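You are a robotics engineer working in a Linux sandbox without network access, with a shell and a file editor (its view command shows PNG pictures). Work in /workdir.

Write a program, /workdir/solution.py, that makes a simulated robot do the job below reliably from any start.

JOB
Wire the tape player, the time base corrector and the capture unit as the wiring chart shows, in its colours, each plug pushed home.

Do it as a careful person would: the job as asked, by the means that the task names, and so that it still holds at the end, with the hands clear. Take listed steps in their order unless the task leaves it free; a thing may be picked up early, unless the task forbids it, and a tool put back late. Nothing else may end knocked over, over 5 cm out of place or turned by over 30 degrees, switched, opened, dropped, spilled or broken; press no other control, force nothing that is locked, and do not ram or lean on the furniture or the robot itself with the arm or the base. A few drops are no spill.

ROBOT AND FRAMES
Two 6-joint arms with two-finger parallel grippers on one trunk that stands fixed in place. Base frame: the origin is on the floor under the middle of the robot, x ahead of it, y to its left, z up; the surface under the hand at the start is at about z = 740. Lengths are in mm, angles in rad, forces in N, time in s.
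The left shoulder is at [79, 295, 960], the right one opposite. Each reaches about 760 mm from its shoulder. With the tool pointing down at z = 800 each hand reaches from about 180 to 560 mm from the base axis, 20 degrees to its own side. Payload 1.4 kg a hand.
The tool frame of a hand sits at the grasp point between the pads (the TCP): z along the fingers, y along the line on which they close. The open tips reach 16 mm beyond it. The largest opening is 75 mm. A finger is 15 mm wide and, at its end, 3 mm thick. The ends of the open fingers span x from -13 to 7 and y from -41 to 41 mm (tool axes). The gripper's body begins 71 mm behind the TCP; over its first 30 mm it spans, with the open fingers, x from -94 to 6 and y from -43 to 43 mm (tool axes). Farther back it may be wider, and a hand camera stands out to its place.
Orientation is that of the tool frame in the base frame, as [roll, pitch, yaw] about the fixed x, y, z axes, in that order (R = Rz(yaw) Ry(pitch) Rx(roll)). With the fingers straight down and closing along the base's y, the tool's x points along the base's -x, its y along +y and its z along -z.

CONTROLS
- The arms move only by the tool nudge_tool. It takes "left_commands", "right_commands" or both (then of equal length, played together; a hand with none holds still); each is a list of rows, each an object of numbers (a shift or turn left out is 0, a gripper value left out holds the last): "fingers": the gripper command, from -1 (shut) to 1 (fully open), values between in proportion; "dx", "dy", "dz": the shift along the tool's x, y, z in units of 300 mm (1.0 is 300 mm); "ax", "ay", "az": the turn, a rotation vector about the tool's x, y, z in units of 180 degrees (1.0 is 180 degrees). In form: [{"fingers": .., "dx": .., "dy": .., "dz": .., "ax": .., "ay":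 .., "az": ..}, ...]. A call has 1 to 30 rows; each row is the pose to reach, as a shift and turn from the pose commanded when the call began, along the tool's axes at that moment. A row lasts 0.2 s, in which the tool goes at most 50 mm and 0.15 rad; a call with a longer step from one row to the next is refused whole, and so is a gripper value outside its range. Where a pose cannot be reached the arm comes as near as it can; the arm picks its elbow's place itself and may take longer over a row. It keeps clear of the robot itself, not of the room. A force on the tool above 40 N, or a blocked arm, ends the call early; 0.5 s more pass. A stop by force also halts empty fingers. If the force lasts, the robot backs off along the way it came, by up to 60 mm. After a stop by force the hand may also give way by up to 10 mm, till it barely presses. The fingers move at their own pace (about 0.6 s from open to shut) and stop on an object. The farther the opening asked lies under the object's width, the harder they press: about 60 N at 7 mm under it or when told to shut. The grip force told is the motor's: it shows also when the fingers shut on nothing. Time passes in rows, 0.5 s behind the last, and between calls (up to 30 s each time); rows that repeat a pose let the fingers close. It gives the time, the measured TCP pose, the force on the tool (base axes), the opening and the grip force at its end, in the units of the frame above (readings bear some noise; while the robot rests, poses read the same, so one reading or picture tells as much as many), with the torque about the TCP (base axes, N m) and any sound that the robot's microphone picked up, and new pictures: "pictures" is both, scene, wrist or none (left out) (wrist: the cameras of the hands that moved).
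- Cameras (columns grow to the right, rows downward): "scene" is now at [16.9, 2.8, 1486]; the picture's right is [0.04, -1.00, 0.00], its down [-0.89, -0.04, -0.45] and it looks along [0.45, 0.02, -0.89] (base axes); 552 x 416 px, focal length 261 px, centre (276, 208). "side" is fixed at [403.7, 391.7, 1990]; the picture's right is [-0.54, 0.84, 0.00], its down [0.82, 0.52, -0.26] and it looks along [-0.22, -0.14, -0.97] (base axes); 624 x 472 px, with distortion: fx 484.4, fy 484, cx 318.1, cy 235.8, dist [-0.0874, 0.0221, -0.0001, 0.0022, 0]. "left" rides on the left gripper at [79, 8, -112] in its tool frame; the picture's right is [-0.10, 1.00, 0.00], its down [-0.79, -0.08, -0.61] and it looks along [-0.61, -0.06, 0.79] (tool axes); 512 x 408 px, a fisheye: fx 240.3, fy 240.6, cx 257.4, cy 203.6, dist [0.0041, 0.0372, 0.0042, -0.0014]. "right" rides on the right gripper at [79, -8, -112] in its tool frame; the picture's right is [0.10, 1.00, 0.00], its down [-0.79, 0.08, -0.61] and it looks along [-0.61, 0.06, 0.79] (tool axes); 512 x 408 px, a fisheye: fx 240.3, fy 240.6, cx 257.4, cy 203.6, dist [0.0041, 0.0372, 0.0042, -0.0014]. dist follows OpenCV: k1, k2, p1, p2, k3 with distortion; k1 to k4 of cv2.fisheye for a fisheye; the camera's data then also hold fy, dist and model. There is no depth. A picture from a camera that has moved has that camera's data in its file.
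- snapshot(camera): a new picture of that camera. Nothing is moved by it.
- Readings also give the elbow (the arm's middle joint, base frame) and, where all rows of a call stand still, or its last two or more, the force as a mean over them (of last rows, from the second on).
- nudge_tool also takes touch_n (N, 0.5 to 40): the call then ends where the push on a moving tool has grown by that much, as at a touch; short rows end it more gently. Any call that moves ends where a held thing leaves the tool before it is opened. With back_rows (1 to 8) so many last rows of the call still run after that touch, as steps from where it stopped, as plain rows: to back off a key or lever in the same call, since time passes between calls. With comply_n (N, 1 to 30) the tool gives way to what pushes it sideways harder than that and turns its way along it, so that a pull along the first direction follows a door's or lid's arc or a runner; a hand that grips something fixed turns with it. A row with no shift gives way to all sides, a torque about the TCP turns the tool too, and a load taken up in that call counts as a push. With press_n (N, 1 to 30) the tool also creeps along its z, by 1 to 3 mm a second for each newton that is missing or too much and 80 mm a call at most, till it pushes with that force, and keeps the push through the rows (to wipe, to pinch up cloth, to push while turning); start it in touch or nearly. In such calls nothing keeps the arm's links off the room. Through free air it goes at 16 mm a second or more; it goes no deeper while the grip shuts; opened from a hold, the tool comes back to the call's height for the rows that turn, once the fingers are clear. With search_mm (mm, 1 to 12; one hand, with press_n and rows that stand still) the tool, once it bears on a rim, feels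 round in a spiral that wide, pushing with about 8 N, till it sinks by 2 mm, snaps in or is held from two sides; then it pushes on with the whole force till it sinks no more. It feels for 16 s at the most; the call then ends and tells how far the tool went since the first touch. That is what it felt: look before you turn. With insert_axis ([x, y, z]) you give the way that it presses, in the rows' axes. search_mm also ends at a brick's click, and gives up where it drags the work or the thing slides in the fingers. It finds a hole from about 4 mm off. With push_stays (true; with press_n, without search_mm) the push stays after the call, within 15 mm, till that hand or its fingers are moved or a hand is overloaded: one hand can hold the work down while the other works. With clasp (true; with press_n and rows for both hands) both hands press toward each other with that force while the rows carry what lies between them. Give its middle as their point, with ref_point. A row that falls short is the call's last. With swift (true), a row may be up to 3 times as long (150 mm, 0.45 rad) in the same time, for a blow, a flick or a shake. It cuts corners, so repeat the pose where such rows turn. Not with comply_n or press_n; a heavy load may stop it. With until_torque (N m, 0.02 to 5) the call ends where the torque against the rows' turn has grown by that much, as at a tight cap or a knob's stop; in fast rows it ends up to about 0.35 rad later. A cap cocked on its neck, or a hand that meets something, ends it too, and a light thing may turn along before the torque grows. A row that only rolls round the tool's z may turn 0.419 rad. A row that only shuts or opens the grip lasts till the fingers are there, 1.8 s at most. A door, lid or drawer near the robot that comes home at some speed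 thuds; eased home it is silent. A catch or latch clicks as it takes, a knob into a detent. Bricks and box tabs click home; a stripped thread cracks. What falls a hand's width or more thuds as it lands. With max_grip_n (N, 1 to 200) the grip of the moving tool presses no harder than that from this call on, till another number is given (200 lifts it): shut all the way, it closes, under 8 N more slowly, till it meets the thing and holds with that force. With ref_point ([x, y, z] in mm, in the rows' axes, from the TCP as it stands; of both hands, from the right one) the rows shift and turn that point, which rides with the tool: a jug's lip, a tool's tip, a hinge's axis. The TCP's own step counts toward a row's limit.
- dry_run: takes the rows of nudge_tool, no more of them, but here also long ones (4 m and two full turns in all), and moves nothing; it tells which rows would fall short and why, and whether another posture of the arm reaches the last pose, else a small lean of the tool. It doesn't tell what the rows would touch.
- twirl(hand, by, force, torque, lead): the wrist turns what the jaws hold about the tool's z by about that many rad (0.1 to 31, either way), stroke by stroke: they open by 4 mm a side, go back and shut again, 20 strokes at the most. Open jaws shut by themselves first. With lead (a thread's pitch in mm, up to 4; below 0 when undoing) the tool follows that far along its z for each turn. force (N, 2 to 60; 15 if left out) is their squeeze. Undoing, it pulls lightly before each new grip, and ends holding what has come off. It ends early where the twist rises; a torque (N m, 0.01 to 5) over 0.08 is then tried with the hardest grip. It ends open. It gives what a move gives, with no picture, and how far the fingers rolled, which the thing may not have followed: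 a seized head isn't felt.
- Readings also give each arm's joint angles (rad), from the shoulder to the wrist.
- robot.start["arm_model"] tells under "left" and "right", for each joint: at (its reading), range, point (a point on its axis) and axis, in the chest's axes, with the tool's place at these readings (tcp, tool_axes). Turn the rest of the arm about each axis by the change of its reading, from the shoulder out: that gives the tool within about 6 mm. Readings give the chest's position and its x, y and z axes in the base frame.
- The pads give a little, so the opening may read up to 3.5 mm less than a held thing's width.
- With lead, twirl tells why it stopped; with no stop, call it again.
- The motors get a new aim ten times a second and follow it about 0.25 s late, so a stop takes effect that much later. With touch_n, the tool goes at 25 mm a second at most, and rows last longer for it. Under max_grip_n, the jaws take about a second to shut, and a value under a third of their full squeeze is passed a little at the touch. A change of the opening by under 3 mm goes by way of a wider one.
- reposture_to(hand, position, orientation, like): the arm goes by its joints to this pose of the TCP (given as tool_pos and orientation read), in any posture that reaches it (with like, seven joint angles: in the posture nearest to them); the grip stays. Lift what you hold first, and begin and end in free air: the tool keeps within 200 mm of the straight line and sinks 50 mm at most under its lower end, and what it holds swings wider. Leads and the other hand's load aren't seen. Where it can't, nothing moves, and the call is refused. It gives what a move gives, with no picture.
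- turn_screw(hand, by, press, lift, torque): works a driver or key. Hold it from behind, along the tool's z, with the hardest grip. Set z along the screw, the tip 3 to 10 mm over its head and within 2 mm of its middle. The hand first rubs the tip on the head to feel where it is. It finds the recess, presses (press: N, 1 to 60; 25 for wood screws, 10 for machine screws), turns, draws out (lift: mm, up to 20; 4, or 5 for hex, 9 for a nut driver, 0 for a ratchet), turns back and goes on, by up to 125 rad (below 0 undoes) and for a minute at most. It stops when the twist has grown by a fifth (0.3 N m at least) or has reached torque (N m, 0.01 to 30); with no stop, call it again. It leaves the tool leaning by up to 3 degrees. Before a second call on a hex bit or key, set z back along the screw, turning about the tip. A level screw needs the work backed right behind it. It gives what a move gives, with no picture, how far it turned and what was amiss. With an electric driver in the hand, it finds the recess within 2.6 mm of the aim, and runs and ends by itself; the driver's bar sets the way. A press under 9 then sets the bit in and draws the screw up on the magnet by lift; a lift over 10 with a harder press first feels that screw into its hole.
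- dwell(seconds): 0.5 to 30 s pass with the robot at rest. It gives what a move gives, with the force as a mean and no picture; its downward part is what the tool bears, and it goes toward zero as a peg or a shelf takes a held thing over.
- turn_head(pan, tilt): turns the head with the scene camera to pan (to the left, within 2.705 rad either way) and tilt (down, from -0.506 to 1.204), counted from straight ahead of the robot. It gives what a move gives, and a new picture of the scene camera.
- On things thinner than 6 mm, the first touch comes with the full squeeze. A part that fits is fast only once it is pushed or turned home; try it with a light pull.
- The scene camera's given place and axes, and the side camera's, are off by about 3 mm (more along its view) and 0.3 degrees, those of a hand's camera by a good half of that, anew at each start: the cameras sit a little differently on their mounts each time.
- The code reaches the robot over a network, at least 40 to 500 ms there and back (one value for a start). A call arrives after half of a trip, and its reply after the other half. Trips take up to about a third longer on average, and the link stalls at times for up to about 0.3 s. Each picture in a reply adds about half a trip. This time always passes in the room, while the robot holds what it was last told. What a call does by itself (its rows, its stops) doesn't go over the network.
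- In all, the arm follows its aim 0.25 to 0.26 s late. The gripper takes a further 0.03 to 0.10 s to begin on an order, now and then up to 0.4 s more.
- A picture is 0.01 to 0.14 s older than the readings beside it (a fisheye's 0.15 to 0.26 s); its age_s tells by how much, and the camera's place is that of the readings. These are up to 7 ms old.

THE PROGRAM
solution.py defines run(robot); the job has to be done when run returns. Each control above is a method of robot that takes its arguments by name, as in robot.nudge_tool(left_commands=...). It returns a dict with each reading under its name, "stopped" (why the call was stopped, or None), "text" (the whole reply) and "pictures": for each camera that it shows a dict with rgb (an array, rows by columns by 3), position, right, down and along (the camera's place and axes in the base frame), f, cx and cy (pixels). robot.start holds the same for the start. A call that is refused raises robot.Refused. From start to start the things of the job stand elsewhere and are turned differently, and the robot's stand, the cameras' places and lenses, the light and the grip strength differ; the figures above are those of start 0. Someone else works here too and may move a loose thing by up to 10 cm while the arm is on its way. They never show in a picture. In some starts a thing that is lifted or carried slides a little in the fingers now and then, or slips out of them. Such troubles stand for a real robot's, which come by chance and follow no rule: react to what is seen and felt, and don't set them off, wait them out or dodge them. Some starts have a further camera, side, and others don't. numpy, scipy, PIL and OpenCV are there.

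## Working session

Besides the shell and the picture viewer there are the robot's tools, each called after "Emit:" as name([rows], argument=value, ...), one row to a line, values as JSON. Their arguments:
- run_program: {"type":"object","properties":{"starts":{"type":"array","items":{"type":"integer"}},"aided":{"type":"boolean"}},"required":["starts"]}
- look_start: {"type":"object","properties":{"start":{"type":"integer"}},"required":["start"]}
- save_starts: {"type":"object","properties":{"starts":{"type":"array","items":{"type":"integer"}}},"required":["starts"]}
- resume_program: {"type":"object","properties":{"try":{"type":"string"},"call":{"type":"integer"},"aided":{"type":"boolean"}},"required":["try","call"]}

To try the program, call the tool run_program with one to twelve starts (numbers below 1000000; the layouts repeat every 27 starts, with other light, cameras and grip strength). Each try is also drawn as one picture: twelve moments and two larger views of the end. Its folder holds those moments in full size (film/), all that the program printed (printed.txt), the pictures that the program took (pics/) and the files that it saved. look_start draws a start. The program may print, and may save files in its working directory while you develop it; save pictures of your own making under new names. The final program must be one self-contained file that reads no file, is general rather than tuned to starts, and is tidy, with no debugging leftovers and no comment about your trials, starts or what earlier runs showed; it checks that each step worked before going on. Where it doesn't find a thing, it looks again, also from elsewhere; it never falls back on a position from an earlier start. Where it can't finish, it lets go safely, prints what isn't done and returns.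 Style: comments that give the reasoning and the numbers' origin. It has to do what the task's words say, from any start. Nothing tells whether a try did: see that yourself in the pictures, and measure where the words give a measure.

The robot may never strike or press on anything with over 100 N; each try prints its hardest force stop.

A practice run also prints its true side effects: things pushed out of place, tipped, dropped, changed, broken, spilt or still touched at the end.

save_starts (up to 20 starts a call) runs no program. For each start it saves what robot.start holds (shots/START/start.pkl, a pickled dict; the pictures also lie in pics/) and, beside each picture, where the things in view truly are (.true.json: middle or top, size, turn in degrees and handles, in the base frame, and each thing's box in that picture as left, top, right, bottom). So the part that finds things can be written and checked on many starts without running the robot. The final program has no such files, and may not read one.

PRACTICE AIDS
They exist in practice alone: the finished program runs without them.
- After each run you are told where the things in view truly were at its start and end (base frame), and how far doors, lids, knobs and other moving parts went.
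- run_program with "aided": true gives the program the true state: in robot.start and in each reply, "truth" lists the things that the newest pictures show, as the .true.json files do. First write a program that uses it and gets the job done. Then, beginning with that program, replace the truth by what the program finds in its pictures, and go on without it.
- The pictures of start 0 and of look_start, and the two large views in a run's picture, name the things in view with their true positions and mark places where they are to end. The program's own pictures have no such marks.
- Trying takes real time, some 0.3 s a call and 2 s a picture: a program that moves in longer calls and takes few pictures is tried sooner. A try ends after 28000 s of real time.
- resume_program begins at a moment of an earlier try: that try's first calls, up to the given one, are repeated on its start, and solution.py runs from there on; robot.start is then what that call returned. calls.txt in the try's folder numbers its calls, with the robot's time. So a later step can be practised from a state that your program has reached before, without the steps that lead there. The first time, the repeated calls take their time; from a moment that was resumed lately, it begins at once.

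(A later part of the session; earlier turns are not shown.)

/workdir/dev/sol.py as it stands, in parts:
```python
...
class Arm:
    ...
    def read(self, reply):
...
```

```bash
cd /workdir/dev; cat parts/10_arm.py parts/20_view.py; cat build.py
```

```text
"""Wires the tape player, the time base corrector and the capture unit with four leads.

The arms are soft and read their pose wrongly by some degrees, so everything is done relative
to the row of sockets, against which each hand-camera picture recalibrates its arm. Each lead
is found on the table, lifted free of the others and drawn out; then each of its plugs is rubbed
into its socket and pushed until it snaps. At the end all plugs are measured in a picture.

Lengths are in mm, angles in rad and forces in N.
"""
from collections import namedtuple
from itertools import product

import cv2
import numpy as np
from scipy.spatial.transform import Rotation
from scipy.special import expit

UP = np.array([0.0, 0.0, 1.0])
TABLE_Z = 740.0
SIDES = {"left": 1, "right": -1}


# ---------------------------------------------------------------- small geometry

def rot(vector):
    return cv2.Rodrigues(np.asarray(vector, float))[0]


def rotvec(matrix):
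    return Rotation.from_matrix(matrix).as_rotvec()


def unit(v):
    return v / (np.linalg.norm(v, axis=-1, keepdims=True) + 1e-12)


def wrap(angle):
    return (angle + np.pi) % (2 * np.pi) - np.pi


def direction(heading, pitch=0.0):
    """Unit vector(s) with this compass heading, rising by pitch."""
    heading, pitch = np.broadcast_arrays(heading, pitch)
    return np.stack([np.cos(heading) * np.cos(pitch), np.sin(heading) * np.cos(pitch), np.sin(pitch)], -1)


def heading_of(v):
    return float(np.arctan2(v[1], v[0]))


def hand_axes(heading, tilt, lean=0.0):
    """Tool axes for a hand whose camera looks along heading.

    tilt swings the fingertips forward from straight down; lean then rolls the
    hand about the heading (positive: the wrist goes to the right).
    """
    c, s = np.cos(tilt), np.sin(tilt)
    return rot([0, 0, heading]) @ rot([lean, 0, 0]) @ np.array([[-c, 0, s], [0, 1, 0], [-s, 0, -c]])


def stance_of(axes):
    """The inverse of hand_axes()."""
    heading, lean, pitch = Rotation.from_matrix(axes * [-1, 1, -1]).as_euler("ZXY")
    return np.array([heading, -pitch, lean])


# ---------------------------------------------------------------- one arm

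JOINTS = [0, 1, 3, 4, 5, 6]  # the third of the seven listed joints is fixed
# How far a joint trails its command (friction), and how far its link trails the
# motor (gear play), both measured on this type of arm.
FRICTION = np.radians([0.32, 1.25, 0.88, 1.1, 0.95, 0.72])
STIFFNESS = np.array([80.0, 80, 80, 10, 10, 10])  # N m/rad, measured by pressing on a panel
STRETCHED = 0.7  # under this angle the elbow is nearly straight, and small errors grow large
PLAY = np.radians([0.19, 0.08, 0.02, 0.03, 0.16, 0.08])
# What the calibration learns of an arm, and the usual size of each: encoder
# offsets, a part of them that drifts with the posture, shift and tilt of the
# arm's base, and shift of the camera on its mount.
OFFSET, DRIFT, SHIFT, TILT, MOUNT = slice(0, 6), slice(6, 12), slice(12, 15), slice(15, 18), slice(18, 21)
ARM_SPREAD = np.r_[0.02, 0.008, 0.008, 0.05, 0.03, 0.045, [0.002] * 6, [15] * 3, [0.012] * 3, [1.5] * 3]


class Arm:
    """Kinematics of one arm: as its motors read it, and as it really stands."""

    def __init__(self, start, side):
        model = start["arm_model"][side]
        chest, origin = np.array(start["chest axes"]).T, np.array(start["chest position"])
        self.side, self.sign = side, SIDES[side]
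        self.zero = np.array(model["at"])[JOINTS]
        self.limits = np.array(model["range"])[JOINTS]
        self.limits[2, 0] = STRETCHED - 0.25
        self.points = np.array(model["point"])[JOINTS] @ chest.T + origin
        self.axes = unit(np.array(model["axis"])[JOINTS] @ chest.T)
        self.tcp = chest @ model["tcp"] + origin
        self.tool = Rotation.from_matrix(chest @ np.array(model["tool_axes"]).T).as_matrix()
        self.base = self.points[0]
        self.cal = np.zeros(len(ARM_SPREAD))
        self.lag = FRICTION.copy()
        self.sense = np.zeros(6)  # which way each joint went last
        self.travel = 0.0  # joint travel since the last calibration picture
        self.q = self.zero.copy()
        self.read(start)
        self.aim = self.q.copy()  # the joint angles last commanded

    def read(self, reply):
        side = self.side
        self.read_p = np.array(reply[side + "_tool_pos"])
        self.read_R = Rotation.from_euler("xyz", reply[side + "_orientation"]).as_matrix()
        # The tool's pose is given more finely than the joint angles.
        q, _ = self.ik(self.read_p, self.read_R, np.array(reply[side + "_joint angles"])[JOINTS], margin=-0.1)
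        self.travel += np.abs(q - self.q).max()
        self.q = q
        self.force = np.array(reply[side + "_contact_force"])
        self.width = reply[side + "_gripper_width"]

    @property
    def loaded(self):
        """Whether the hand bears on something; in free air the force reads under 6 N."""
        return np.linalg.norm(self.force) > 9

    def chain(self, q):
        """Tool position and axes, and each joint's axis and point, at joint angles q."""
        R, t = np.eye(3), np.zeros(3)
        axes, points = np.empty((6, 3)), np.empty((6, 3))
        for j in range(6):
            axes[j], points[j] = R @ self.axes[j], R @ self.points[j] + t
            R = R @ rot(self.axes[j] * (q[j] - self.zero[j]))
            t = points[j] - R @ self.points[j]
        return R @ self.tcp + t, R @ self.tool, axes, points

    def ik(self, p, R, q, margin=0.0, shift=0.0):
        """Damped least squares within the joint limits; gives the angles and the miss in mm."""
        low, high = self.limits[:, 0] + margin + shift, self.limits[:, 1] - margin + shift
        reach = 200.0  # mm that count as much as a radian
        for _ in range(40):
            at, axes_at, axes, points = self.chain(q)
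            error = np.r_[(p - at) / reach, cv2.Rodrigues(R @ axes_at.T)[0].ravel()]
            jac = np.vstack([np.cross(axes, at - points).T / reach, axes.T])
            step = np.linalg.solve(jac.T @ jac + 1e-3 * np.eye(6), jac.T @ error)
            last, q = q, np.clip(q + step * min(1.0, 0.4 / (np.abs(step).max() + 1e-12)), low, high)
            if np.abs(q - last).max() < 5e-5:
                break
        return q, reach * float(np.linalg.norm(error))

    def bias(self):
        return self.cal[OFFSET] + self.cal[DRIFT] - PLAY * self.sense

    def real_chain(self, q):
        p, R, axes, points = self.chain(q + self.bias())
        tilt, foot = rot(self.cal[TILT]), self.base + self.cal[SHIFT]
        return foot + tilt @ (p - self.base), tilt @ R, axes @ tilt.T, foot + (points - self.base) @ tilt.T

    def pose(self, q=None):
        """Where the tool really is, by the calibration."""
        return self.real_chain(self.q if q is None else q)[:2]

    def solve(self, p, R, q=None, margin=0.04):
        """Motor angles that really put the tool at this pose, and the miss in mm."""
        tilt, bias = rot(self.cal[TILT]), self.bias()
        p = self.base + tilt.T @ (p - self.base - self.cal[SHIFT])
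        q, miss = self.ik(p, tilt.T @ R, (self.q if q is None else q) + bias, margin, bias)
        return q - bias, miss

    def reaches(self, p, R, margin):
        """Whether the tool can take this pose with every joint margin (rad) inside its range."""
        bearing = heading_of(p - self.base)
        twist = wrap(stance_of(R)[0] - bearing)
        if abs(twist) > self.limits[5, 1] + 0.6:
            return False
        seed = np.array([-self.sign * bearing, 0.5, 2.0, 0.7, 1.57, self.sign * np.clip(twist, -2, 2)])
        q, miss = self.solve(p, R, seed, margin)
        return miss < 1 and q[2] > STRETCHED + margin

    def sensitivity(self, point, q=None):
        """Turn (3 rows) and shift (3 rows) of a point on the hand per calibration value."""
        _, R, axes, points = self.real_chain(self.q if q is None else q)
        jac = np.zeros((6, len(self.cal)))
        jac[:, OFFSET] = jac[:, DRIFT] = np.vstack([axes.T, np.cross(axes, point - points).T])
        jac[3:, SHIFT] = np.eye(3)
        jac[:, TILT] = np.vstack([np.eye(3), np.cross(np.eye(3), point - points[0]).T])
        jac[3:, MOUNT] = R
        return jac


# ---------------------------------------------------------------- a hand camera's picture

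class View:
    """A fisheye picture with the camera's calibrated pose."""

    def __init__(self, picture, arm):
        self.rgb, self.arm, self.width = picture["rgb"], arm, arm.width
        self.focal = np.array([picture["f"], picture.get("fy", picture["f"])])
        self.centre = np.array([picture["cx"], picture["cy"]])
        self.dist = picture["dist"]
        axes = Rotation.from_matrix(np.array([picture[k] for k in ("right", "down", "along")]).T).as_matrix()
        self.axes_in_tool = arm.read_R.T @ axes
        self.place_in_tool = arm.read_R.T @ (picture["position"] - arm.read_p)
        self.place()
        self.free = self.outside_hand()
        self.smooth = np.dstack([cv2.GaussianBlur(self.rgb.astype(np.float32), (0, 0), 0.6), self.free])

    def place(self):
        """Takes the camera's pose from the arm, which must not have moved since the picture."""
        self.tcp, self.tool = self.arm.pose()
        self.R = self.tool @ self.axes_in_tool
        self.eye = self.tcp + self.tool @ (self.place_in_tool + self.arm.cal[MOUNT])

    def project(self, local):
        r = np.hypot(local[..., 0], local[..., 1]) + 1e-9
        angle = np.arctan2(r, local[..., 2])
        k, a2 = self.dist, angle * angle
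        radius = angle * (1 + a2 * (k[0] + a2 * (k[1] + a2 * (k[2] + a2 * k[3]))))
        return self.centre + self.focal * local[..., :2] * (radius / r)[..., None]

    def pixels(self, points):
        return self.project((np.asarray(points, float) - self.eye) @ self.R)

    def rays(self, pixels):
        xy = (np.asarray(pixels, float) - self.centre) / self.focal
        radius = np.linalg.norm(xy, axis=-1, keepdims=True) + 1e-9
        angle, k = radius, self.dist
        for _ in range(12):
            a2 = angle * angle
            angle = radius / (1 + a2 * (k[0] + a2 * (k[1] + a2 * (k[2] + a2 * k[3]))))
        return np.concatenate([xy / radius * np.sin(angle), np.cos(angle)], -1) @ self.R.T

    def at_height(self, pixels, z):
        rays = self.rays(pixels)
        return self.eye + rays * (z - self.eye[2]) / np.minimum(rays[..., 2:], -1e-3)

    def sample(self, image, points):
        """Values of a picture-sized image at a two-dimensional array of world points."""
        uv = self.pixels(points).astype(np.float32)
        return cv2.remap(image, uv[..., 0], uv[..., 1], cv2.INTER_LINEAR)

    def outside_hand(self):
        """1 where the picture shows the room: inside the lens's circle and beside the gripper."""
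        free = np.zeros(self.rgb.shape[:2], np.uint8)
        cv2.circle(free, tuple(int(c) for c in self.centre), int(1.12 * self.focal[0]), 1, -1)
        w = self.width / 2
        # Outlines (y, z) on the fingers' back plane, x = 5, with 2 mm to spare.
        finger = [(w - 1, 23), (w + 6, 23), (w + 8, -5), (w + 18, -28), (w + 28, -50), (w + 28, -75),
                  (0, -75), (0, -57), (0.45 * w - 2, -57), (0.7 * w - 2, -15)]
        body = [(0, -66), (46, -66), (46, -90), (26, -95), (26, -125), (0, -125)]
        for outline in (finger, body):
            for sign in (-1, 1):
                points = np.array([(5, sign * y, z) for y, z in outline]) @ self.tool.T + self.tcp
                cv2.fillPoly(free, [self.pixels(points).round().astype(np.int32)], 0)
        return free.astype(np.float32)

    def patch(self, plug, margin):
        """The pixels on a plug and within margin (mm) of it: rays, colours and a model of the ground; or None."""
        mask = np.zeros(self.rgb.shape[:2], np.uint8)
        ring = np.linspace(0, 2 * np.pi, 12, endpoint=False)[:, None]
        side = unit(np.cross(plug.axis, UP))
        ring = np.cos(ring) * side + np.sin(ring) * np.cross(plug.axis, side)
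        for _, a, b, radius in plug.parts()[1:]:
            ends = plug.at(np.array([max(a - margin, BOOT_END - 1), b + margin]))
            outline = self.pixels((ends[:, None] + ring * (radius + margin)).reshape(-1, 3))
            cv2.fillConvexPoly(mask, cv2.convexHull(outline.round().astype(np.int32)), 1)
        rows, cols = np.nonzero(mask * self.free)
        if len(rows) < 60:
            return None
        pixels = np.c_[cols, rows]
        rgb = self.rgb[rows, cols].astype(float)
        rgb /= np.median(rgb) + 10
        rgb -= 0.6 * rgb.mean(1, keepdims=True)  # shadows change the brightness more than the hue
        ground = np.c_[np.ones(len(rows)), (pixels - pixels.mean(0)) / 50].T
        return self, self.rays(pixels), rgb, ground
import sys,glob,os
# build.py [--final] [extra files...]: parts + extra -> solution.py ; also dev/sol.py (with DEV lines)
final='--final' in sys.argv; extra=[a for a in sys.argv[1:] if not a.startswith('--')]
src=''.join(open(f).read() for f in sorted(glob.glob('/workdir/dev/parts/*.py')))
if final:
    src=''.join(l for l in src.splitlines(True) if not l.rstrip().endswith('#DEV'))
else:
    src=src+open('/workdir/dev/devlog.py').read()
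    open('/workdir/dev/sol.py','w').write(src)
    src+=''.join(open(f).read() for f in extra)+'\nrun = logged(run)\n'
if '--lib' not in sys.argv: open('/workdir/solution.py','w').write(src)
```

```bash
cd /workdir/dev; cat h2.py sl.py nm.py t.sh u.py devlog.py; ls ../; ls ../runs 2>/dev/null | head -5
```

```text
import pickle,time,sys
from u import *
from sol import *
import sol
class Stub:
    def __init__(s,st): s.start=st
class NoClutter:
    def around(s,p): return 0.0
for n in map(int,sys.argv[1:]):
    st=pickle.load(open(f'/workdir/shots/{n}/start.pkl','rb')); job=Job(Stub(st)); row=job.row
    row.place=pickle.load(open('rows27.pkl','rb'))[n]
    P=[Plug(col,cc-d*(14 if col=='yellow' else 24),d) for col,cc,d in plugs0(n)]
    o=[]
    for lead in job.leads:
        lead.trailing=row.point(ROW_MIDDLE-260*lead.side,130)
        for pl in sorted(P,key=lambda p:row.local(p.middle)[1]):
            s,out,_=row.local(pl.middle)
            if pl.colour!=lead.colour or (s<270)!=(lead.side>0): continue
            t=time.time(); r=job.plan_for(lead,pl,NoClutter(),(6.,-2.))
            d='None' if not r else f"{r[1].arm.side[0]}{'H' if r[4] is not None else '-'} r{r[1].risk:.1f}"+(f">{row.local(r[2].joint)[0]:.0f},h{np.degrees(r[2].heading):.0f}" if r[2] else '')
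            o.append(f"{lead.colour[0]}{out:.0f}:{d}({time.time()-t:.0f}s)")
        row.plugged|=set(lead.sockets)
    print(n,np.round(row.place[:2]),*o,flush=True)
import re,glob,pickle,sys
from u import *
import sol
rows=pickle.load(open('rows27.pkl','rb'))
fs=sum([glob.glob(f'/workdir/runs/{r}_*/notes.txt') for r in sys.argv[1:]],[])
o=[]
for f in sorted(fs,key=lambda f:int(re.search(r'start(\d+)',f).group(1))%27):
    n=int(re.search(r'start(\d+)',f).group(1)); X,Y,_=rows[n%27]; done=set()
    for l in open(f):
        if '] PLAN' in l and l.count('<')>1 and 'HOIST' in l:
            t=l.split('] ',1)[1]; v=[float(x) for x in re.findall(r'-?\d+\.?\d*',t)]; k=int(v[0]); col=re.search('<(.)',t).group(1)
            s,out=270-(v[14]-Y),X-v[13]; L=460 if col=='y' else 712; side=1 if k in (5,6,7,8) else -1
            land=sol.SOCKET_S[k]-side*.75*L; frac=(s-land)*side/L
            o.append((frac,f"{n%27}/{n} {k}{col} from({v[7]:.0f},{v[8]:.0f}) g({v[9]:.0f},{v[10]:.0f}) spot({s:.0f},{out:.0f},h{v[16]:.0f}) X{X:.0f} {frac:.2f}"))
print(len(o)); print('\n'.join(x for _,x in sorted(o)[:30]))
import re,glob,pickle,sys
from u import *
rows=pickle.load(open('rows27.pkl','rb'))
for f in sorted(glob.glob('/workdir/runs/01[89]_*/notes.txt')+glob.glob('/workdir/runs/020_*/notes.txt'),key=lambda f:int(re.search(r'start(\d+)',f).group(1))%27):
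    n=int(re.search(r'start(\d+)',f).group(1)); X,Y,_=rows[n%27]
    loc=lambda p:(round(270-(p[1]-Y)),round(X-p[0]))
    init={}
    for col,c,d in plugs0(n): init.setdefault(col[0]+('' if col!='yellow' else '1' if loc(c)[0]<270 else '2'),[]).append(loc(c))
    L=open(f).read().splitlines(); last=None; o=[]; seen=set()
    for l in L:
        if '] survey' in l:
            pl=re.findall(r'<(\w)\w+ \[\s*(\S+)\s+(\S+)\s+\S+\s*\] h(\S+) p\S+ s(\S+)>',l)
            if pl and pl[0][0] in 'rw' and pl[0][0] not in seen and float(pl[0][4])>.8:
                seen.add(pl[0][0]); o.append(pl[0][0]+' '+str(sorted(init[pl[0][0]],key=lambda p:p[1]))+'->'+str(sorted([loc((float(p[1]),float(p[2]))) for p in pl if float(p[4])>.8],key=lambda p:p[1])))
    print(n%27,n,'y1',sorted(p[1] for p in init['y1']),'y2',sorted(p[1] for p in init['y2']),*o)
#!/bin/bash
# t.sh RUN [maxchars]: one-paragraph story of a run
grep -h "FAULT\|PLAN\|FAILED\|OUTCOME\|NOSNAP\|PUSHED\|HAUL\|heard: [tp]\|passed its limit\|rror\|REFUSED\|] grip \|left the tool\|robot's body" /workdir/runs/$1/notes.txt | python3 -c "
import sys,re
o=[]
for l in sys.stdin:
    c=l[1:].split()[0]; l=l.split('] ',1)[1].strip(); n=re.findall(r'-?\d+\.?\d*',l); f=[float(x) for x in n]
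    if l.startswith('PLAN'):
        col=re.search('<(.)',l).group(1); a='L' if 'left' in l else 'R'
        o.append(f'\n[{c}] {n[0]}{col} s{f[7]:.0f},{f[8]:.0f} h{f[4]:.0f} q{f[6]:.2f} {a}'+'^'*('HOIST' in l)+(f' ({f[9]:.0f},{f[10]:.0f},{f[11]:.0f})@{f[12]:.0f}'+(f'r{f[-1]:.0f}' if f[-1]<6 else '')+f'>{f[13]:.0f},{f[14]:.0f},h{f[16]:.0f}' if l.count('<')>1 else ''))
    elif l.startswith('grip'): o.append('w%.0f'%f[0] if not 11<f[0]<15 else '')
    elif 'NOSNAP' in l: o.append('x%.0f'%f[1])
    elif 'passed its' in l: o.append(f'FORCE{f[1]:.0f}@{c}' if f[1] else '')
    elif 'left the tool' in l: o.append('SLIP@'+c)
    elif 's body' in l: o.append('BODY@'+c if not o[-1].startswith('BODY') else '')
    elif 'heard' in l: o.append(l.split('heard: ')[1].upper()+'@'+c)
    elif 'OUTCOME' in l or 'FAILED' in l: o.append(l.split()[-1])
    else: o.append(l[:28])
    o=[x for x in o if x]
s=' '.join(x for x in o if x).replace(' \n','\n')
s=re.sub(r'\n\[\d+\] (\d.) [^\n>]* [LR](\^?) home(?=\n|$)',r' |\1\2 ok',s)
print('$1',s[:${2:-1500}])"
import pickle,cv2,numpy as np,glob,json,os
def log(run): return pickle.load(open(glob.glob(f'/workdir/runs/{run}*/log.pkl')[0],'rb'))
def sheet(ims,fn,n=3,labels=None,scale=1):
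    out=[]
    for i,im in enumerate(ims):
        im=np.ascontiguousarray(im[:,:,::-1]).copy()
        if scale!=1: im=cv2.resize(im,None,fx=scale,fy=scale,interpolation=cv2.INTER_CUBIC if scale>1 else cv2.INTER_AREA)
        if labels: cv2.putText(im,str(labels[i]),(5,18),0,0.55,(0,0,255),2)
        out.append(im)
    H=max(i.shape[0] for i in out); W=max(i.shape[1] for i in out)
    out=[cv2.copyMakeBorder(i,0,H-i.shape[0],0,W-i.shape[1],0) for i in out]
    while len(out)%n: out.append(out[0]*0)
    cv2.imwrite('/workdir/dev/v/'+fn,np.vstack([np.hstack(out[i:i+n]) for i in range(0,len(out),n)]))
from scipy.spatial.transform import Rotation as Ro
from scipy.optimize import least_squares
np.set_printoptions(suppress=True,linewidth=170,precision=2)
def camR(p): return Ro.from_matrix(np.array([p['right'],p['down'],p['along']]).T).as_matrix()
def projc(p,c):
    if p.get('model')=='fisheye':
        r=np.hypot(c[...,0],c[...,1])+1e-9; th=np.arctan2(r,c[...,2]); k=p['dist']
        d=th*(1+k[0]*th**2+k[1]*th**4+k[2]*th**6+k[3]*th**8)
        return np.stack([p['cx']+p['f']*d*c[...,0]/r,p['cy']+p['fy']*d*c[...,1]/r],-1)
    x=c[...,0]/c[...,2]; y=c[...,1]/c[...,2]
    if 'dist' in p:
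        k1,k2,p1,p2,k3=p['dist']; r2=x*x+y*y; g=1+k1*r2+k2*r2**2+k3*r2**3
        x,y=x*g+2*p1*x*y+p2*(r2+2*x*x),y*g+p1*(r2+2*y*y)+2*p2*x*y
    return np.stack([p['cx']+p['f']*x,p['cy']+p.get('fy',p['f'])*y],-1)
def proj(p,X,R=None,t=None):
    R=camR(p) if R is None else R; t=p['position'] if t is None else t
    return projc(p,(np.asarray(X,float)-t)@R)
def rect(p,o,a,b,ra,rb,s,R=None,t=None):
    A,B=np.meshgrid(np.arange(*ra,s),np.arange(*rb,s))
    X=np.array(o)+A[...,None]*np.array(a)+B[...,None]*np.array(b)
    u=proj(p,X,R,t).astype(np.float32)
    return cv2.remap(p['rgb'],u[...,0],u[...,1],cv2.INTER_CUBIC)
def truth0(st):
    seen={}
    for f in glob.glob(f'/workdir/shots/{st%27}/pics/*.true.json'):
        for t in json.load(open(f))['things']: seen[(t['name'],tuple(t['centre']))]=t
    return list(seen.values())
def plugs0(st):
    out=[]
    for t in truth0(st):
        if 'plug' in t['name']:
            c=np.array(t['centre']); a=np.radians(t['yaw']+90); d=np.array([np.cos(a),np.sin(a),0]); d*=np.sign(d[1]*c[1]); out.append((t['name'].split()[0],c,d))
    return out
def LOG(run): return pickle.load(open(sorted(glob.glob(f'/workdir/runs/{run}*/log.pkl'))[0],'rb'))
class views:
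    def __init__(s,L): s.L=L['views']
    def __len__(s): return len(s.L)
    def __getitem__(s,i):
        import sol
        v=sol.View.__new__(sol.View); v.__dict__.update(s.L[i]); v.free=v.outside_hand()
        v.smooth=np.dstack([cv2.GaussianBlur(v.rgb.astype(np.float32),(0,0),0.6),v.free]); return v
def outline(v,plug,half=45,scale=4,c=None):
    c=v.pixels(plug.middle) if c is None else c; g=(np.arange(2*half*scale)+.5)/scale-half
    U=np.stack(np.meshgrid(g+c[0],g+c[1]),-1).astype(np.float32)
    im=cv2.remap(v.rgb,U[...,0],U[...,1],cv2.INTER_CUBIC); im=(255*(im/255)**.7).astype(np.uint8)
    sh,_=plug.cover(v.eye,v.rays(U.reshape(-1,2)),.05/240); lab=np.where(sh.max(0)>.5,sh.argmax(0),9).reshape(U.shape[:2]).astype(np.uint8)
    e=(lab!=np.roll(lab,1,0))|(lab!=np.roll(lab,1,1)); im[e]=(0,255,0); return im


import pickle as _pickle, traceback as _tb, copy as _copy
_LOG = dict(calls=[], views=[], notes=[], pic=0)
np.set_printoptions(suppress=True, linewidth=200, precision=2)
def note(*a, view=None):
    t = [c for c in _LOG['calls'] if 'time_s' in c[2]]
    s = f"[{len(_LOG['calls'])} {t[-1][2]['time_s'] if t else 0:.0f}s] " + ' '.join(f'{x:.2f}' if isinstance(x, float) else str(x) for x in a)
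    if view is not None:
        s += f" V{len(_LOG['views'])}"; view.n = len(_LOG['views']); view.call = len(_LOG['calls'])
        _LOG['views'].append({k: _copy.deepcopy(v) for k, v in view.__dict__.items() if k not in ('arm', 'smooth', 'free')} | dict(side=view.arm.side))
    _LOG['notes'].append(s)
def probe(rig, tag, arm):
    if 'truth' not in rig.robot.start: return
    r = rig.robot.snapshot(camera='scene'); t = r.get('truth', []); t = t.get('things', []) if isinstance(t, dict) else t
    pl = [(x['name'][0], *np.round(rig.row.local(np.array(x['centre']))).astype(int).tolist(), x.get('yaw'), x.get('tilt')) for x in t if 'plug' in x['name']]
    _LOG.setdefault('probes', []).append((tag, len(_LOG['calls']), np.array(rig.row.local(arm.pose()[0])), pl, r['pictures']['scene']['rgb']))
    note('PROBE', tag, np.round(rig.row.local(arm.pose()[0])), [p for p in pl if not (770 < p[3] < 780 and p[2] < 25)])
class _Rob:
    def __init__(s, r): s._r = r; s.start = r.start; s.Refused = r.Refused
    def __getattr__(s, name):
        def f(**k):
            r = getattr(s._r, name)(**k)
            _LOG['calls'].append((name, k, {a: b for a, b in dict(r).items() if a != 'pictures'}))
            for l in r.get('text', '').splitlines():
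                if not l.startswith(('time_s', 'left_', 'right_', 'chest', 'head pan', 'left joints', 'right joints', 'truth', 'stops so far')) and name != 'snapshot': note('   TEXT', l[:300])
            return r
        return f
def logged(run):
    def wrapped(robot):
        try: run(_Rob(robot))
        except SystemExit: pass
        except BaseException:
            note(_tb.format_exc()); print(_tb.format_exc()[-150:])
        finally:
            _LOG['start'] = {a: b for a, b in dict(robot.start).items() if a != 'pictures'}
            open('notes.txt', 'w').write('\n'.join(_LOG['notes']) + '\n'); _pickle.dump(_LOG, open('log.pkl', 'wb'))
    return wrapped
dev
pics
runs
shots
solution.py
start0
002_start1
004_start0
005_start0
005_start1
005_start14
```

```bash
cd /workdir/dev; python build.py --lib; cp -r parts parts022; python - <<'E'
import re,glob,numpy as np
rows=[]
for f in sorted(glob.glob('/workdir/runs/01[89]_*/notes.txt')+glob.glob('/workdir/runs/02[01]_*/notes.txt')):
    L=open(f).read().splitlines(); plan=None; ws=[]
    for i,l in enumerate(L):
        if '] PLAN' in l:
            t=l.split('] ',1)[1]; v=[float(x) for x in re.findall(r'-?\d+\.?\d*',t)]; plan=(v[9:13],re.search('<(.)',t).group(1)); ws=[]
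        if '] grip ' in l:
            ws.append(float(l.split()[-1]))
            if len(ws)==1: rows.append([f.split('/')[3],plan,ws])
import collections
by=collections.defaultdict(list)
for r,p,w in rows:
    if p: by[(p[0][3],abs(p[0][2])>0)].append((w[0],w[1] if len(w)>1 else None,r,p[0][:3]))
for k,v in by.items():
    g=np.array([x[0] for x in v]); print(k,len(v),np.percentile(g,[0,5,25,50,75,95,100]))
    print('   ',[x for x in v if not 12.4<x[0]<13.7][:25])
E
```

```text
(7.5, False) 339 [12.6 12.7 12.9 13.1 13.2 13.5 23.9]
    [(23.9, None, '018_start23', [-6.0, 35.0, 0.0]), (13.7, 13.0, '019_start28', [0.0, 35.0, 0.0]), (13.7, 12.7, '019_start32', [0.0, 35.0, 0.0]), (15.5, None, '021_start9', [0.0, 35.0, 0.0]), (15.1, 11.6, '021_start9', [0.0, 35.0, 0.0])]
(11.5, False) 95 [ 0.   12.77 12.95 13.1  13.3  13.6  25.5 ]
    [(25.5, None, '018_start23', [25.0, -8.0, 0.0]), (0.3, None, '019_start32', [25.0, 15.0, 0.0]), (17.4, None, '019_start43', [-25.0, 35.0, 0.0]), (13.7, 12.9, '020_start31', [0.0, 15.0, 0.0]), (0.0, None, '021_start10', [0.0, 35.0, 0.0]), (15.3, 12.7, '021_start9', [180.0, 15.0, 0.0])]
(11.5, True) 17 [12.9  12.9  13.   13.1  13.2  14.12 15.8 ]
    [(13.7, 12.7, '019_start32', [0.0, 35.0, 18.0]), (15.8, None, '021_start3', [-20.0, 35.0, 10.0])]
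(-12.0, False) 9 [ 3.    3.04  3.1   6.7  19.1  24.52 26.8 ]
    [(19.1, None, '018_start23', [25.0, -8.0, 0.0]), (26.8, None, '018_start23', [0.0, 15.0, 0.0]), (21.1, None, '019_start43', [-25.0, 35.0, 0.0]), (6.7, 6.7, '021_start3', [0.0, 35.0, 0.0]), (3.1, 1.0, '021_start5', [0.0, 35.0, 0.0]), (3.0, 0.9, '021_start5', [0.0, 35.0, 0.0]), (3.1, 1.4, '021_start5', [0.0, 35.0, 0.0]), (3.1, 1.6, '021_start6', [25.0, 35.0, 0.0]), (11.5, 2.8, '021_start9', [0.0, 15.0, 0.0])]
(22.0, False) 1 [13.1 13.1 13.1 13.1 13.1 13.1 13.1]
    []
(44.0, True) 1 [5.5 5.5 5.5 5.5 5.5 5.5 5.5]
    [(5.5, 4.7, '019_start28', [0.0, 15.0, -10.0])]
(22.0, True) 3 [12.1  12.18 12.5  12.9  13.15 13.35 13.4 ]
    [(12.1, 0.0, '021_start5', [20.0, -8.0, -18.0])]
(-12.0, True) 3 [3.   3.   3.   3.   4.15 5.07 5.3 ]
    [(3.0, 0.7, '019_start32', [0.0, 35.0, 18.0]), (3.0, 1.1, '019_start32', [0.0, 35.0, 18.0]), (5.3, 5.1, '021_start10', [0.0, 35.0, 18.0])]
(44.0, False) 1 [5.5 5.5 5.5 5.5 5.5 5.5 5.5]
    [(5.5, 5.0, '019_start43', [0.0, 35.0, 0.0])]
```

```bash
cd /workdir/dev; (timeout 560 python h2.py $(seq 0 13) > /tmp/h2a.txt 2>&1 &) ; timeout 560 python h2.py $(seq 14 26) > /tmp/h2b.txt 2>&1; sleep 5; cat /tmp/h2a.txt /tmp/h2b.txt | sed 's/([0-9]*s)//g'
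```

```text
0 [438.  45.] y94:lH r0.0>307,h-64 y131:lH r0.0 y93:rH r0.0 y134:rH r0.0 r110:rH r0.0>282,h66 r152:rH r0.0>282,h66 w175:lH r0.0 w217:lH r0.0
1 [535.   2.] y12:lH r2.3>198,h-65 y53:lH r0.0 y164:rH r0.0>298,h65 y201:rH r0.0>298,h65 r44:rH r0.0>98,h65 r82:rH r0.0>98,h65 w169:lH r0.0>448,h-65 w210:lH r0.0>448,h-65
2 [481.  51.] y38:lH r0.7>298,h-65 y75:lH r0.0 y76:rH r0.0 y118:rH r0.0 r43:rH r0.7>273,h-0 r96:rH r0.0>98,h65 w223:lH r0.0>323,h-65 w227:lH r0.0>423,h-65
3 [484. -48.] y62:lH r0.0 y99:lH r0.0 y126:rH r0.0 y167:rH r0.0 r6:rH r0.0>122,h65 r48:rH r0.0 w194:lH r0.0>447,h-65 w233:lH r0.7>447,h-65
4 [535.  -3.] y58:lH r0.0 y99:lH r0.0>294,h-65 y193:rH r0.0 y235:rH r0.0 r-30:rH r0.0>194,h65 r12:rH r0.0>194,h65 w178:lH r0.0>444,h-65 w219:lH r0.0>444,h-65
5 [431.  46.] y36:lH r0.7>292,h-65 y73:lH r0.0 y167:rH r0.0>292,h65 y202:l- r0.0 r-16:rH r0.0>167,h65 r38:rH r0.0>67,h65 w119:lH r0.0 w158:lH r0.0
6 [536.  47.] y51:lH r0.0 y91:lH r0.0>293,h-65 y136:rH r0.0 y179:rH r0.0 r87:rH r0.0>343,h-0 r125:l- r0.7>143,h65 w193:lH r0.0>493,h-65 w235:lH r0.0>493,h-65
7 [ 484. -100.] y69:lH r0.0>269,h-65 y106:r- r0.0>294,h-65 y167:rH r0.0 y206:rH r0.0 r54:rH r0.0>69,h65 r100:rH r0.0 w172:lH r0.0>219,h0 w212:lH r0.0>219,h0
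8 [ 433. -101.] y58:lH r0.0>292,h-65 y98:lH r0.0>192,h-65 y129:rH r0.0 y166:rH r0.0 r33:rH r0.0>42,h65 r45:rH r0.0>42,h65 w165:lH r1.3>417,h-65 w207:lH r0.0>317,h-65
9 [536.  99.] y54:lH r0.0 y93:lH r0.0 y69:rH r0.0>297,h65 y105:rH r0.0>297,h65 r72:rH r0.0>197,h65 r113:rH r0.0>197,h65 w175:lH r0.0 w217:lH r0.0
10 [487.  46.] y73:lH r0.0 y112:lH r0.0 y121:rH r0.0>293,h65 y163:rH r0.0 r30:rH r1.3>218,h65 r71:rH r0.0>93,h65 w171:lH r0.0 w214:lH r0.0
11 [485. -51.] y89:lH r0.0 y130:lH r0.0>294,h-65 y186:rH r0.0 y227:rH r0.0 r18:rH r0.0>119,h65 r52:rH r0.0>119,h65 w173:lH r0.0>444,h-65 w214:lH r0.0>444,h-65
12 [481.  43.] y46:lH r0.0 y88:lH r0.0 y189:rH r0.0>289,h65 y217:rH r0.0>314,h65 r75:rH r0.5>64,h65 r111:rH r0.0>89,h65 w172:lH r0.0 w212:lH r0.0
13 [486.  53.] y73:lH r0.0 y111:lH r0.0>299,h-65 y151:rH r0.0>324,h65 y194:rH r0.0>324,h65 r19:rH r1.8>74,h65 r69:rH r0.0>99,h65 w187:lH r0.0 w230:lH r0.0
14 [485. -46.] y15:lH r2.2>302,h-65 y56:lH r0.0>302,h-65 y48:rH r0.0 y89:rH r0.0 r42:rH r0.0>127,h65 r84:rH r0.0 w174:lH r0.0>327,h-65 w213:lH r0.0>327,h-65
15 [484.   3.] y150:lH r0.0 y192:lH r0.0 y135:rH r0.0 y177:rH r0.0 r25:rH r0.0>252,h35 r65:rH r0.7>52,h65 w175:lH r0.0>502,h-65 w214:lH r0.0>502,h-65
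16 [538. -50.] y97:lH r0.0 y136:lH r0.0 y188:rH r0.0 y227:rH r0.0>291,h65 r66:rH r0.7>41,h35 r98:rH r0.0>41,h35 w221:lH r0.0>191,h0 w253:lH r0.0>391,h-65
17 [ 433. -105.] y69:lH r0.0 y110:r- r0.0>312,h-65 y115:rH r0.0 y150:rH r0.0 r-19:rH r0.0>62,h65 r9:rH r0.0>62,h65 w173:lH r0.0>312,h-65 w214:lH r0.0>262,h0
18 [ 485. -106.] y46:lH r0.0 y85:lH r0.0 y75:rH r0.0 y117:rH r0.0 r80:rH r0.0 r122:rH r0.0 w189:lH r0.0>393,h-65 w233:lH r0.0>268,h-65
19 [536. -57.] y60:lH r0.0 y101:lH r0.0 y181:rH r0.0 y217:r- r0.0>486,h65 r95:rH r0.0>36,h65 r147:rH r0.0>36,h65 w170:lH r0.0>386,h-65 w209:lH r0.0>286,h-65
20 [483.  48.] y80:lH r0.0 y119:lH r0.0 y184:rH r0.0 y223:rH r0.0 r14:rH r0.0>218,h65 r57:rH r0.0>93,h65 w185:lH r0.0 w228:lH r0.0
21 [ 534. -104.] y48:lH r0.0>291,h-35 y87:lH r0.0>291,h-35 y209:rH r0.0 y226:rH r0.0 r82:rH r0.0 r122:rH r0.0 w181:lH r0.0>341,h-65 w223:lH r0.0>341,h-65
22 [485. -54.] y78:lH r0.0>290,h-65 y117:lH r0.5>240,h-65 y175:rH r0.0 y213:rH r0.0 r18:rH r0.0>115,h65 r50:rH r0.0>40,h65 w232:lH r0.0>315,h-65 w238:lH r0.0>315,h-65
23 [435.  -3.] y87:lH r0.0 y127:lH r0.0 y179:rH r0.0>289,h65 y218:rH r0.0>289,h65 r21:rH r0.0>114,h65 r58:rH r0.0>114,h65 w177:lH r0.0 w220:lH r0.0>414,h-65
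24 [533.   1.] y48:lH r0.0 y89:lH r0.0 y116:rH r0.0 y153:rH r0.0 r76:rH r0.0>91,h66 r118:rH r0.0>91,h66 w183:lH r0.0>466,h-64 w225:lH r0.0>466,h-64
25 [435.   0.] y93:lH r0.0 y131:lH r0.0>293,h-65 y183:rH r0.0>293,h65 y224:rH r0.0>293,h65 r-21:rH r0.0>118,h65 r10:rH r0.0>118,h65 w183:lH r0.0 w226:lH r0.7>493,h-65
26 [537.  -4.] y71:lH r0.0 y112:lH r0.0 y170:rH r0.0>294,h65 y210:rH r0.0>294,h65 r63:rH r0.0>194,h65 r100:rH r0.0>194,h65 w187:lH r0.0>444,h-65 w227:lH r0.0>444,h-65
```

```bash
cd /workdir/dev; cat td2.py td.py mkres.py ys.py; ls ../shots/7/pics; ls *.py | tr '\n' ' '; ls -t ../runs | head -20
```

```text
from u import *
import sys,sol,re
from td import top
runs={}
for f in sorted(glob.glob('/workdir/runs/01[89]_*/log.pkl')+glob.glob('/workdir/runs/020_*/log.pkl')):
    runs.setdefault(int(re.search(r'start(\d+)',f).group(1))%27,f)
ims=[];lab=[]
for n in sorted(runs):
    L=pickle.load(open(runs[n],'rb')); V=views(L)
    idx=[i for i,v in enumerate(L['views']) if v['width']>70 and i>1 and v['tcp'][2]>885]
    a=top(V[idx[0]]); b=top(V[[i for i in idx if V.L[i]['side']=='right' and V.L[i]['tcp'][1]<V.L[i]['row_place'][1]-150][0]])
    a[:,235:]=b[:,235:]; ims.append(a); lab.append(n); del L,V
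sheet(ims,'fp.png',4,lab)
# td.py RUN... : top-down rectified survey views (open fingers, high), in the row's frame; robot at the bottom
from u import *
import sys,sol
sel=sys.argv[1:]; ims=[];lab=[]
def top(v,step=2.0):
    X,Y,h=v.row_place; s,o=np.meshgrid(np.arange(-160,760,step),np.arange(-40,300,step))
    P=np.array([X,Y,742.])+(s-270)[...,None]*sol.direction(h-np.pi/2)-o[...,None]*sol.direction(h)
    im=v.sample(v.rgb,P); fr=v.sample(v.free,P); im=(im*(0.25+0.75*fr[...,None])).astype(np.uint8)
    return im
if __name__=='__main__':
  for r in sel:
    r,*rng=r.split(':'); L=pickle.load(open(f'/workdir/runs/{r}/log.pkl','rb')); V=views(L)
    idx=[i for i,v in enumerate(L['views']) if v['width']>70 and i>1 and v['tcp'][2]>885]
    if rng: idx=[i for i in idx if V.L[i]['side'][0] in rng[0]][:int(rng[1])]
    for i in idx: v=V[i]; ims.append(top(v)); lab.append(f'{r[9:]} V{i} c{v.call}')
    del L,V
  sheet(ims,'fp.png',4,lab)
# mkres.py START file: resume test program = dev parts + embedded arm model + file
import sys,pickle,subprocess
st=pickle.load(open(f'/workdir/shots/{sys.argv[1]}/start.pkl','rb'))
import json
m=json.loads(json.dumps({k:st[k] for k in ('arm_model','chest axes','chest position')},default=lambda x:x.tolist()))
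open('/workdir/dev/xmodel.py','w').write(f'''
_MODEL={m!r}
def resumed(robot):
    robot.start=dict(robot.start); robot.start.update(_MODEL)
    return Job(robot)
def shot(rig,tag,cams=('scene','side')):
    for c in cams:
        r=rig.robot.snapshot(camera=c); t=r.get('truth',[]); t=t.get('things',[]) if isinstance(t,dict) else t
        _LOG.setdefault('shots',[]).append((tag,c,r['pictures'][c]['rgb']))
    note('SHOT',tag,[(x['name'][0]+x['name'].split()[1][0],*np.round(x['centre']).astype(int).tolist()) for x in t if 'plug' in x['name'] or 'lead' in x['name']])
''')
subprocess.run(['python','build.py','xmodel.py',sys.argv[2]],cwd='/workdir/dev')
# ys.py RUN cam [cols scale x0 y0 x1 y1]
from u import *
import sys
L=pickle.load(open(f'/workdir/runs/{sys.argv[1]}/log.pkl','rb')); cam=sys.argv[2]; a=list(map(float,sys.argv[3:]))
S=[s for s in L['shots'] if s[1]==cam]
ims=[s[2] if len(a)<6 else s[2][int(a[3]):int(a[5]),int(a[2]):int(a[4])] for s in S]
sheet(ims,'fp.png',int(a[0]) if a else 4,[s[0] for s in S],a[1] if a else .7)
000_left.json
000_left.png
000_left.true.json
000_right.json
000_right.png
000_right.true.json
000_scene.json
000_scene.png
000_scene.true.json
000_side.json
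000_side.png
000_side.true.json
a1.py a10.py a11.py a2.py a3.py a4.py a5.py a6.py a7.py a8.py a9.py ba0.py ba1.py ba2.py base0.py build.py c1.py cb.py cb2.py devlog.py em.py em2.py ex.py ex2.py final022.py fp.py fs.py g1.py g2.py h1.py h2.py ie.py ins.py k1.py k2.py lag.py lib0.py mkres.py nm.py p1.py p2.py pg.py r1.py r2.py r3.py r4.py sc.py sheet.py sl.py sol.py t1.py t2.py t3.py td.py td2.py u.py vis0.py vw.py x1.py x2.py x3.py x4.py x5.py x6.py x7.py x8.py xbase.py xfault.py xgrab.py xmodel.py y1.py y2.py ys.py z1.py z2.py 026_start1012
025_start1012
024_start1006
022_start1012
022_start1007
022_start1004
022_start1008
022_start1003
022_start1001
022_start1005
022_start1002
022_start1011
022_start1009
022_start1006
022_start1010
021_start9
021_start5
021_start0
021_start11
021_start10
```

```bash
cd /workdir/dev; python td2.py; python -c "
import cv2; print(cv2.imread('v/fp.png').shape)"
```

```text
(1190, 1840, 3)
```

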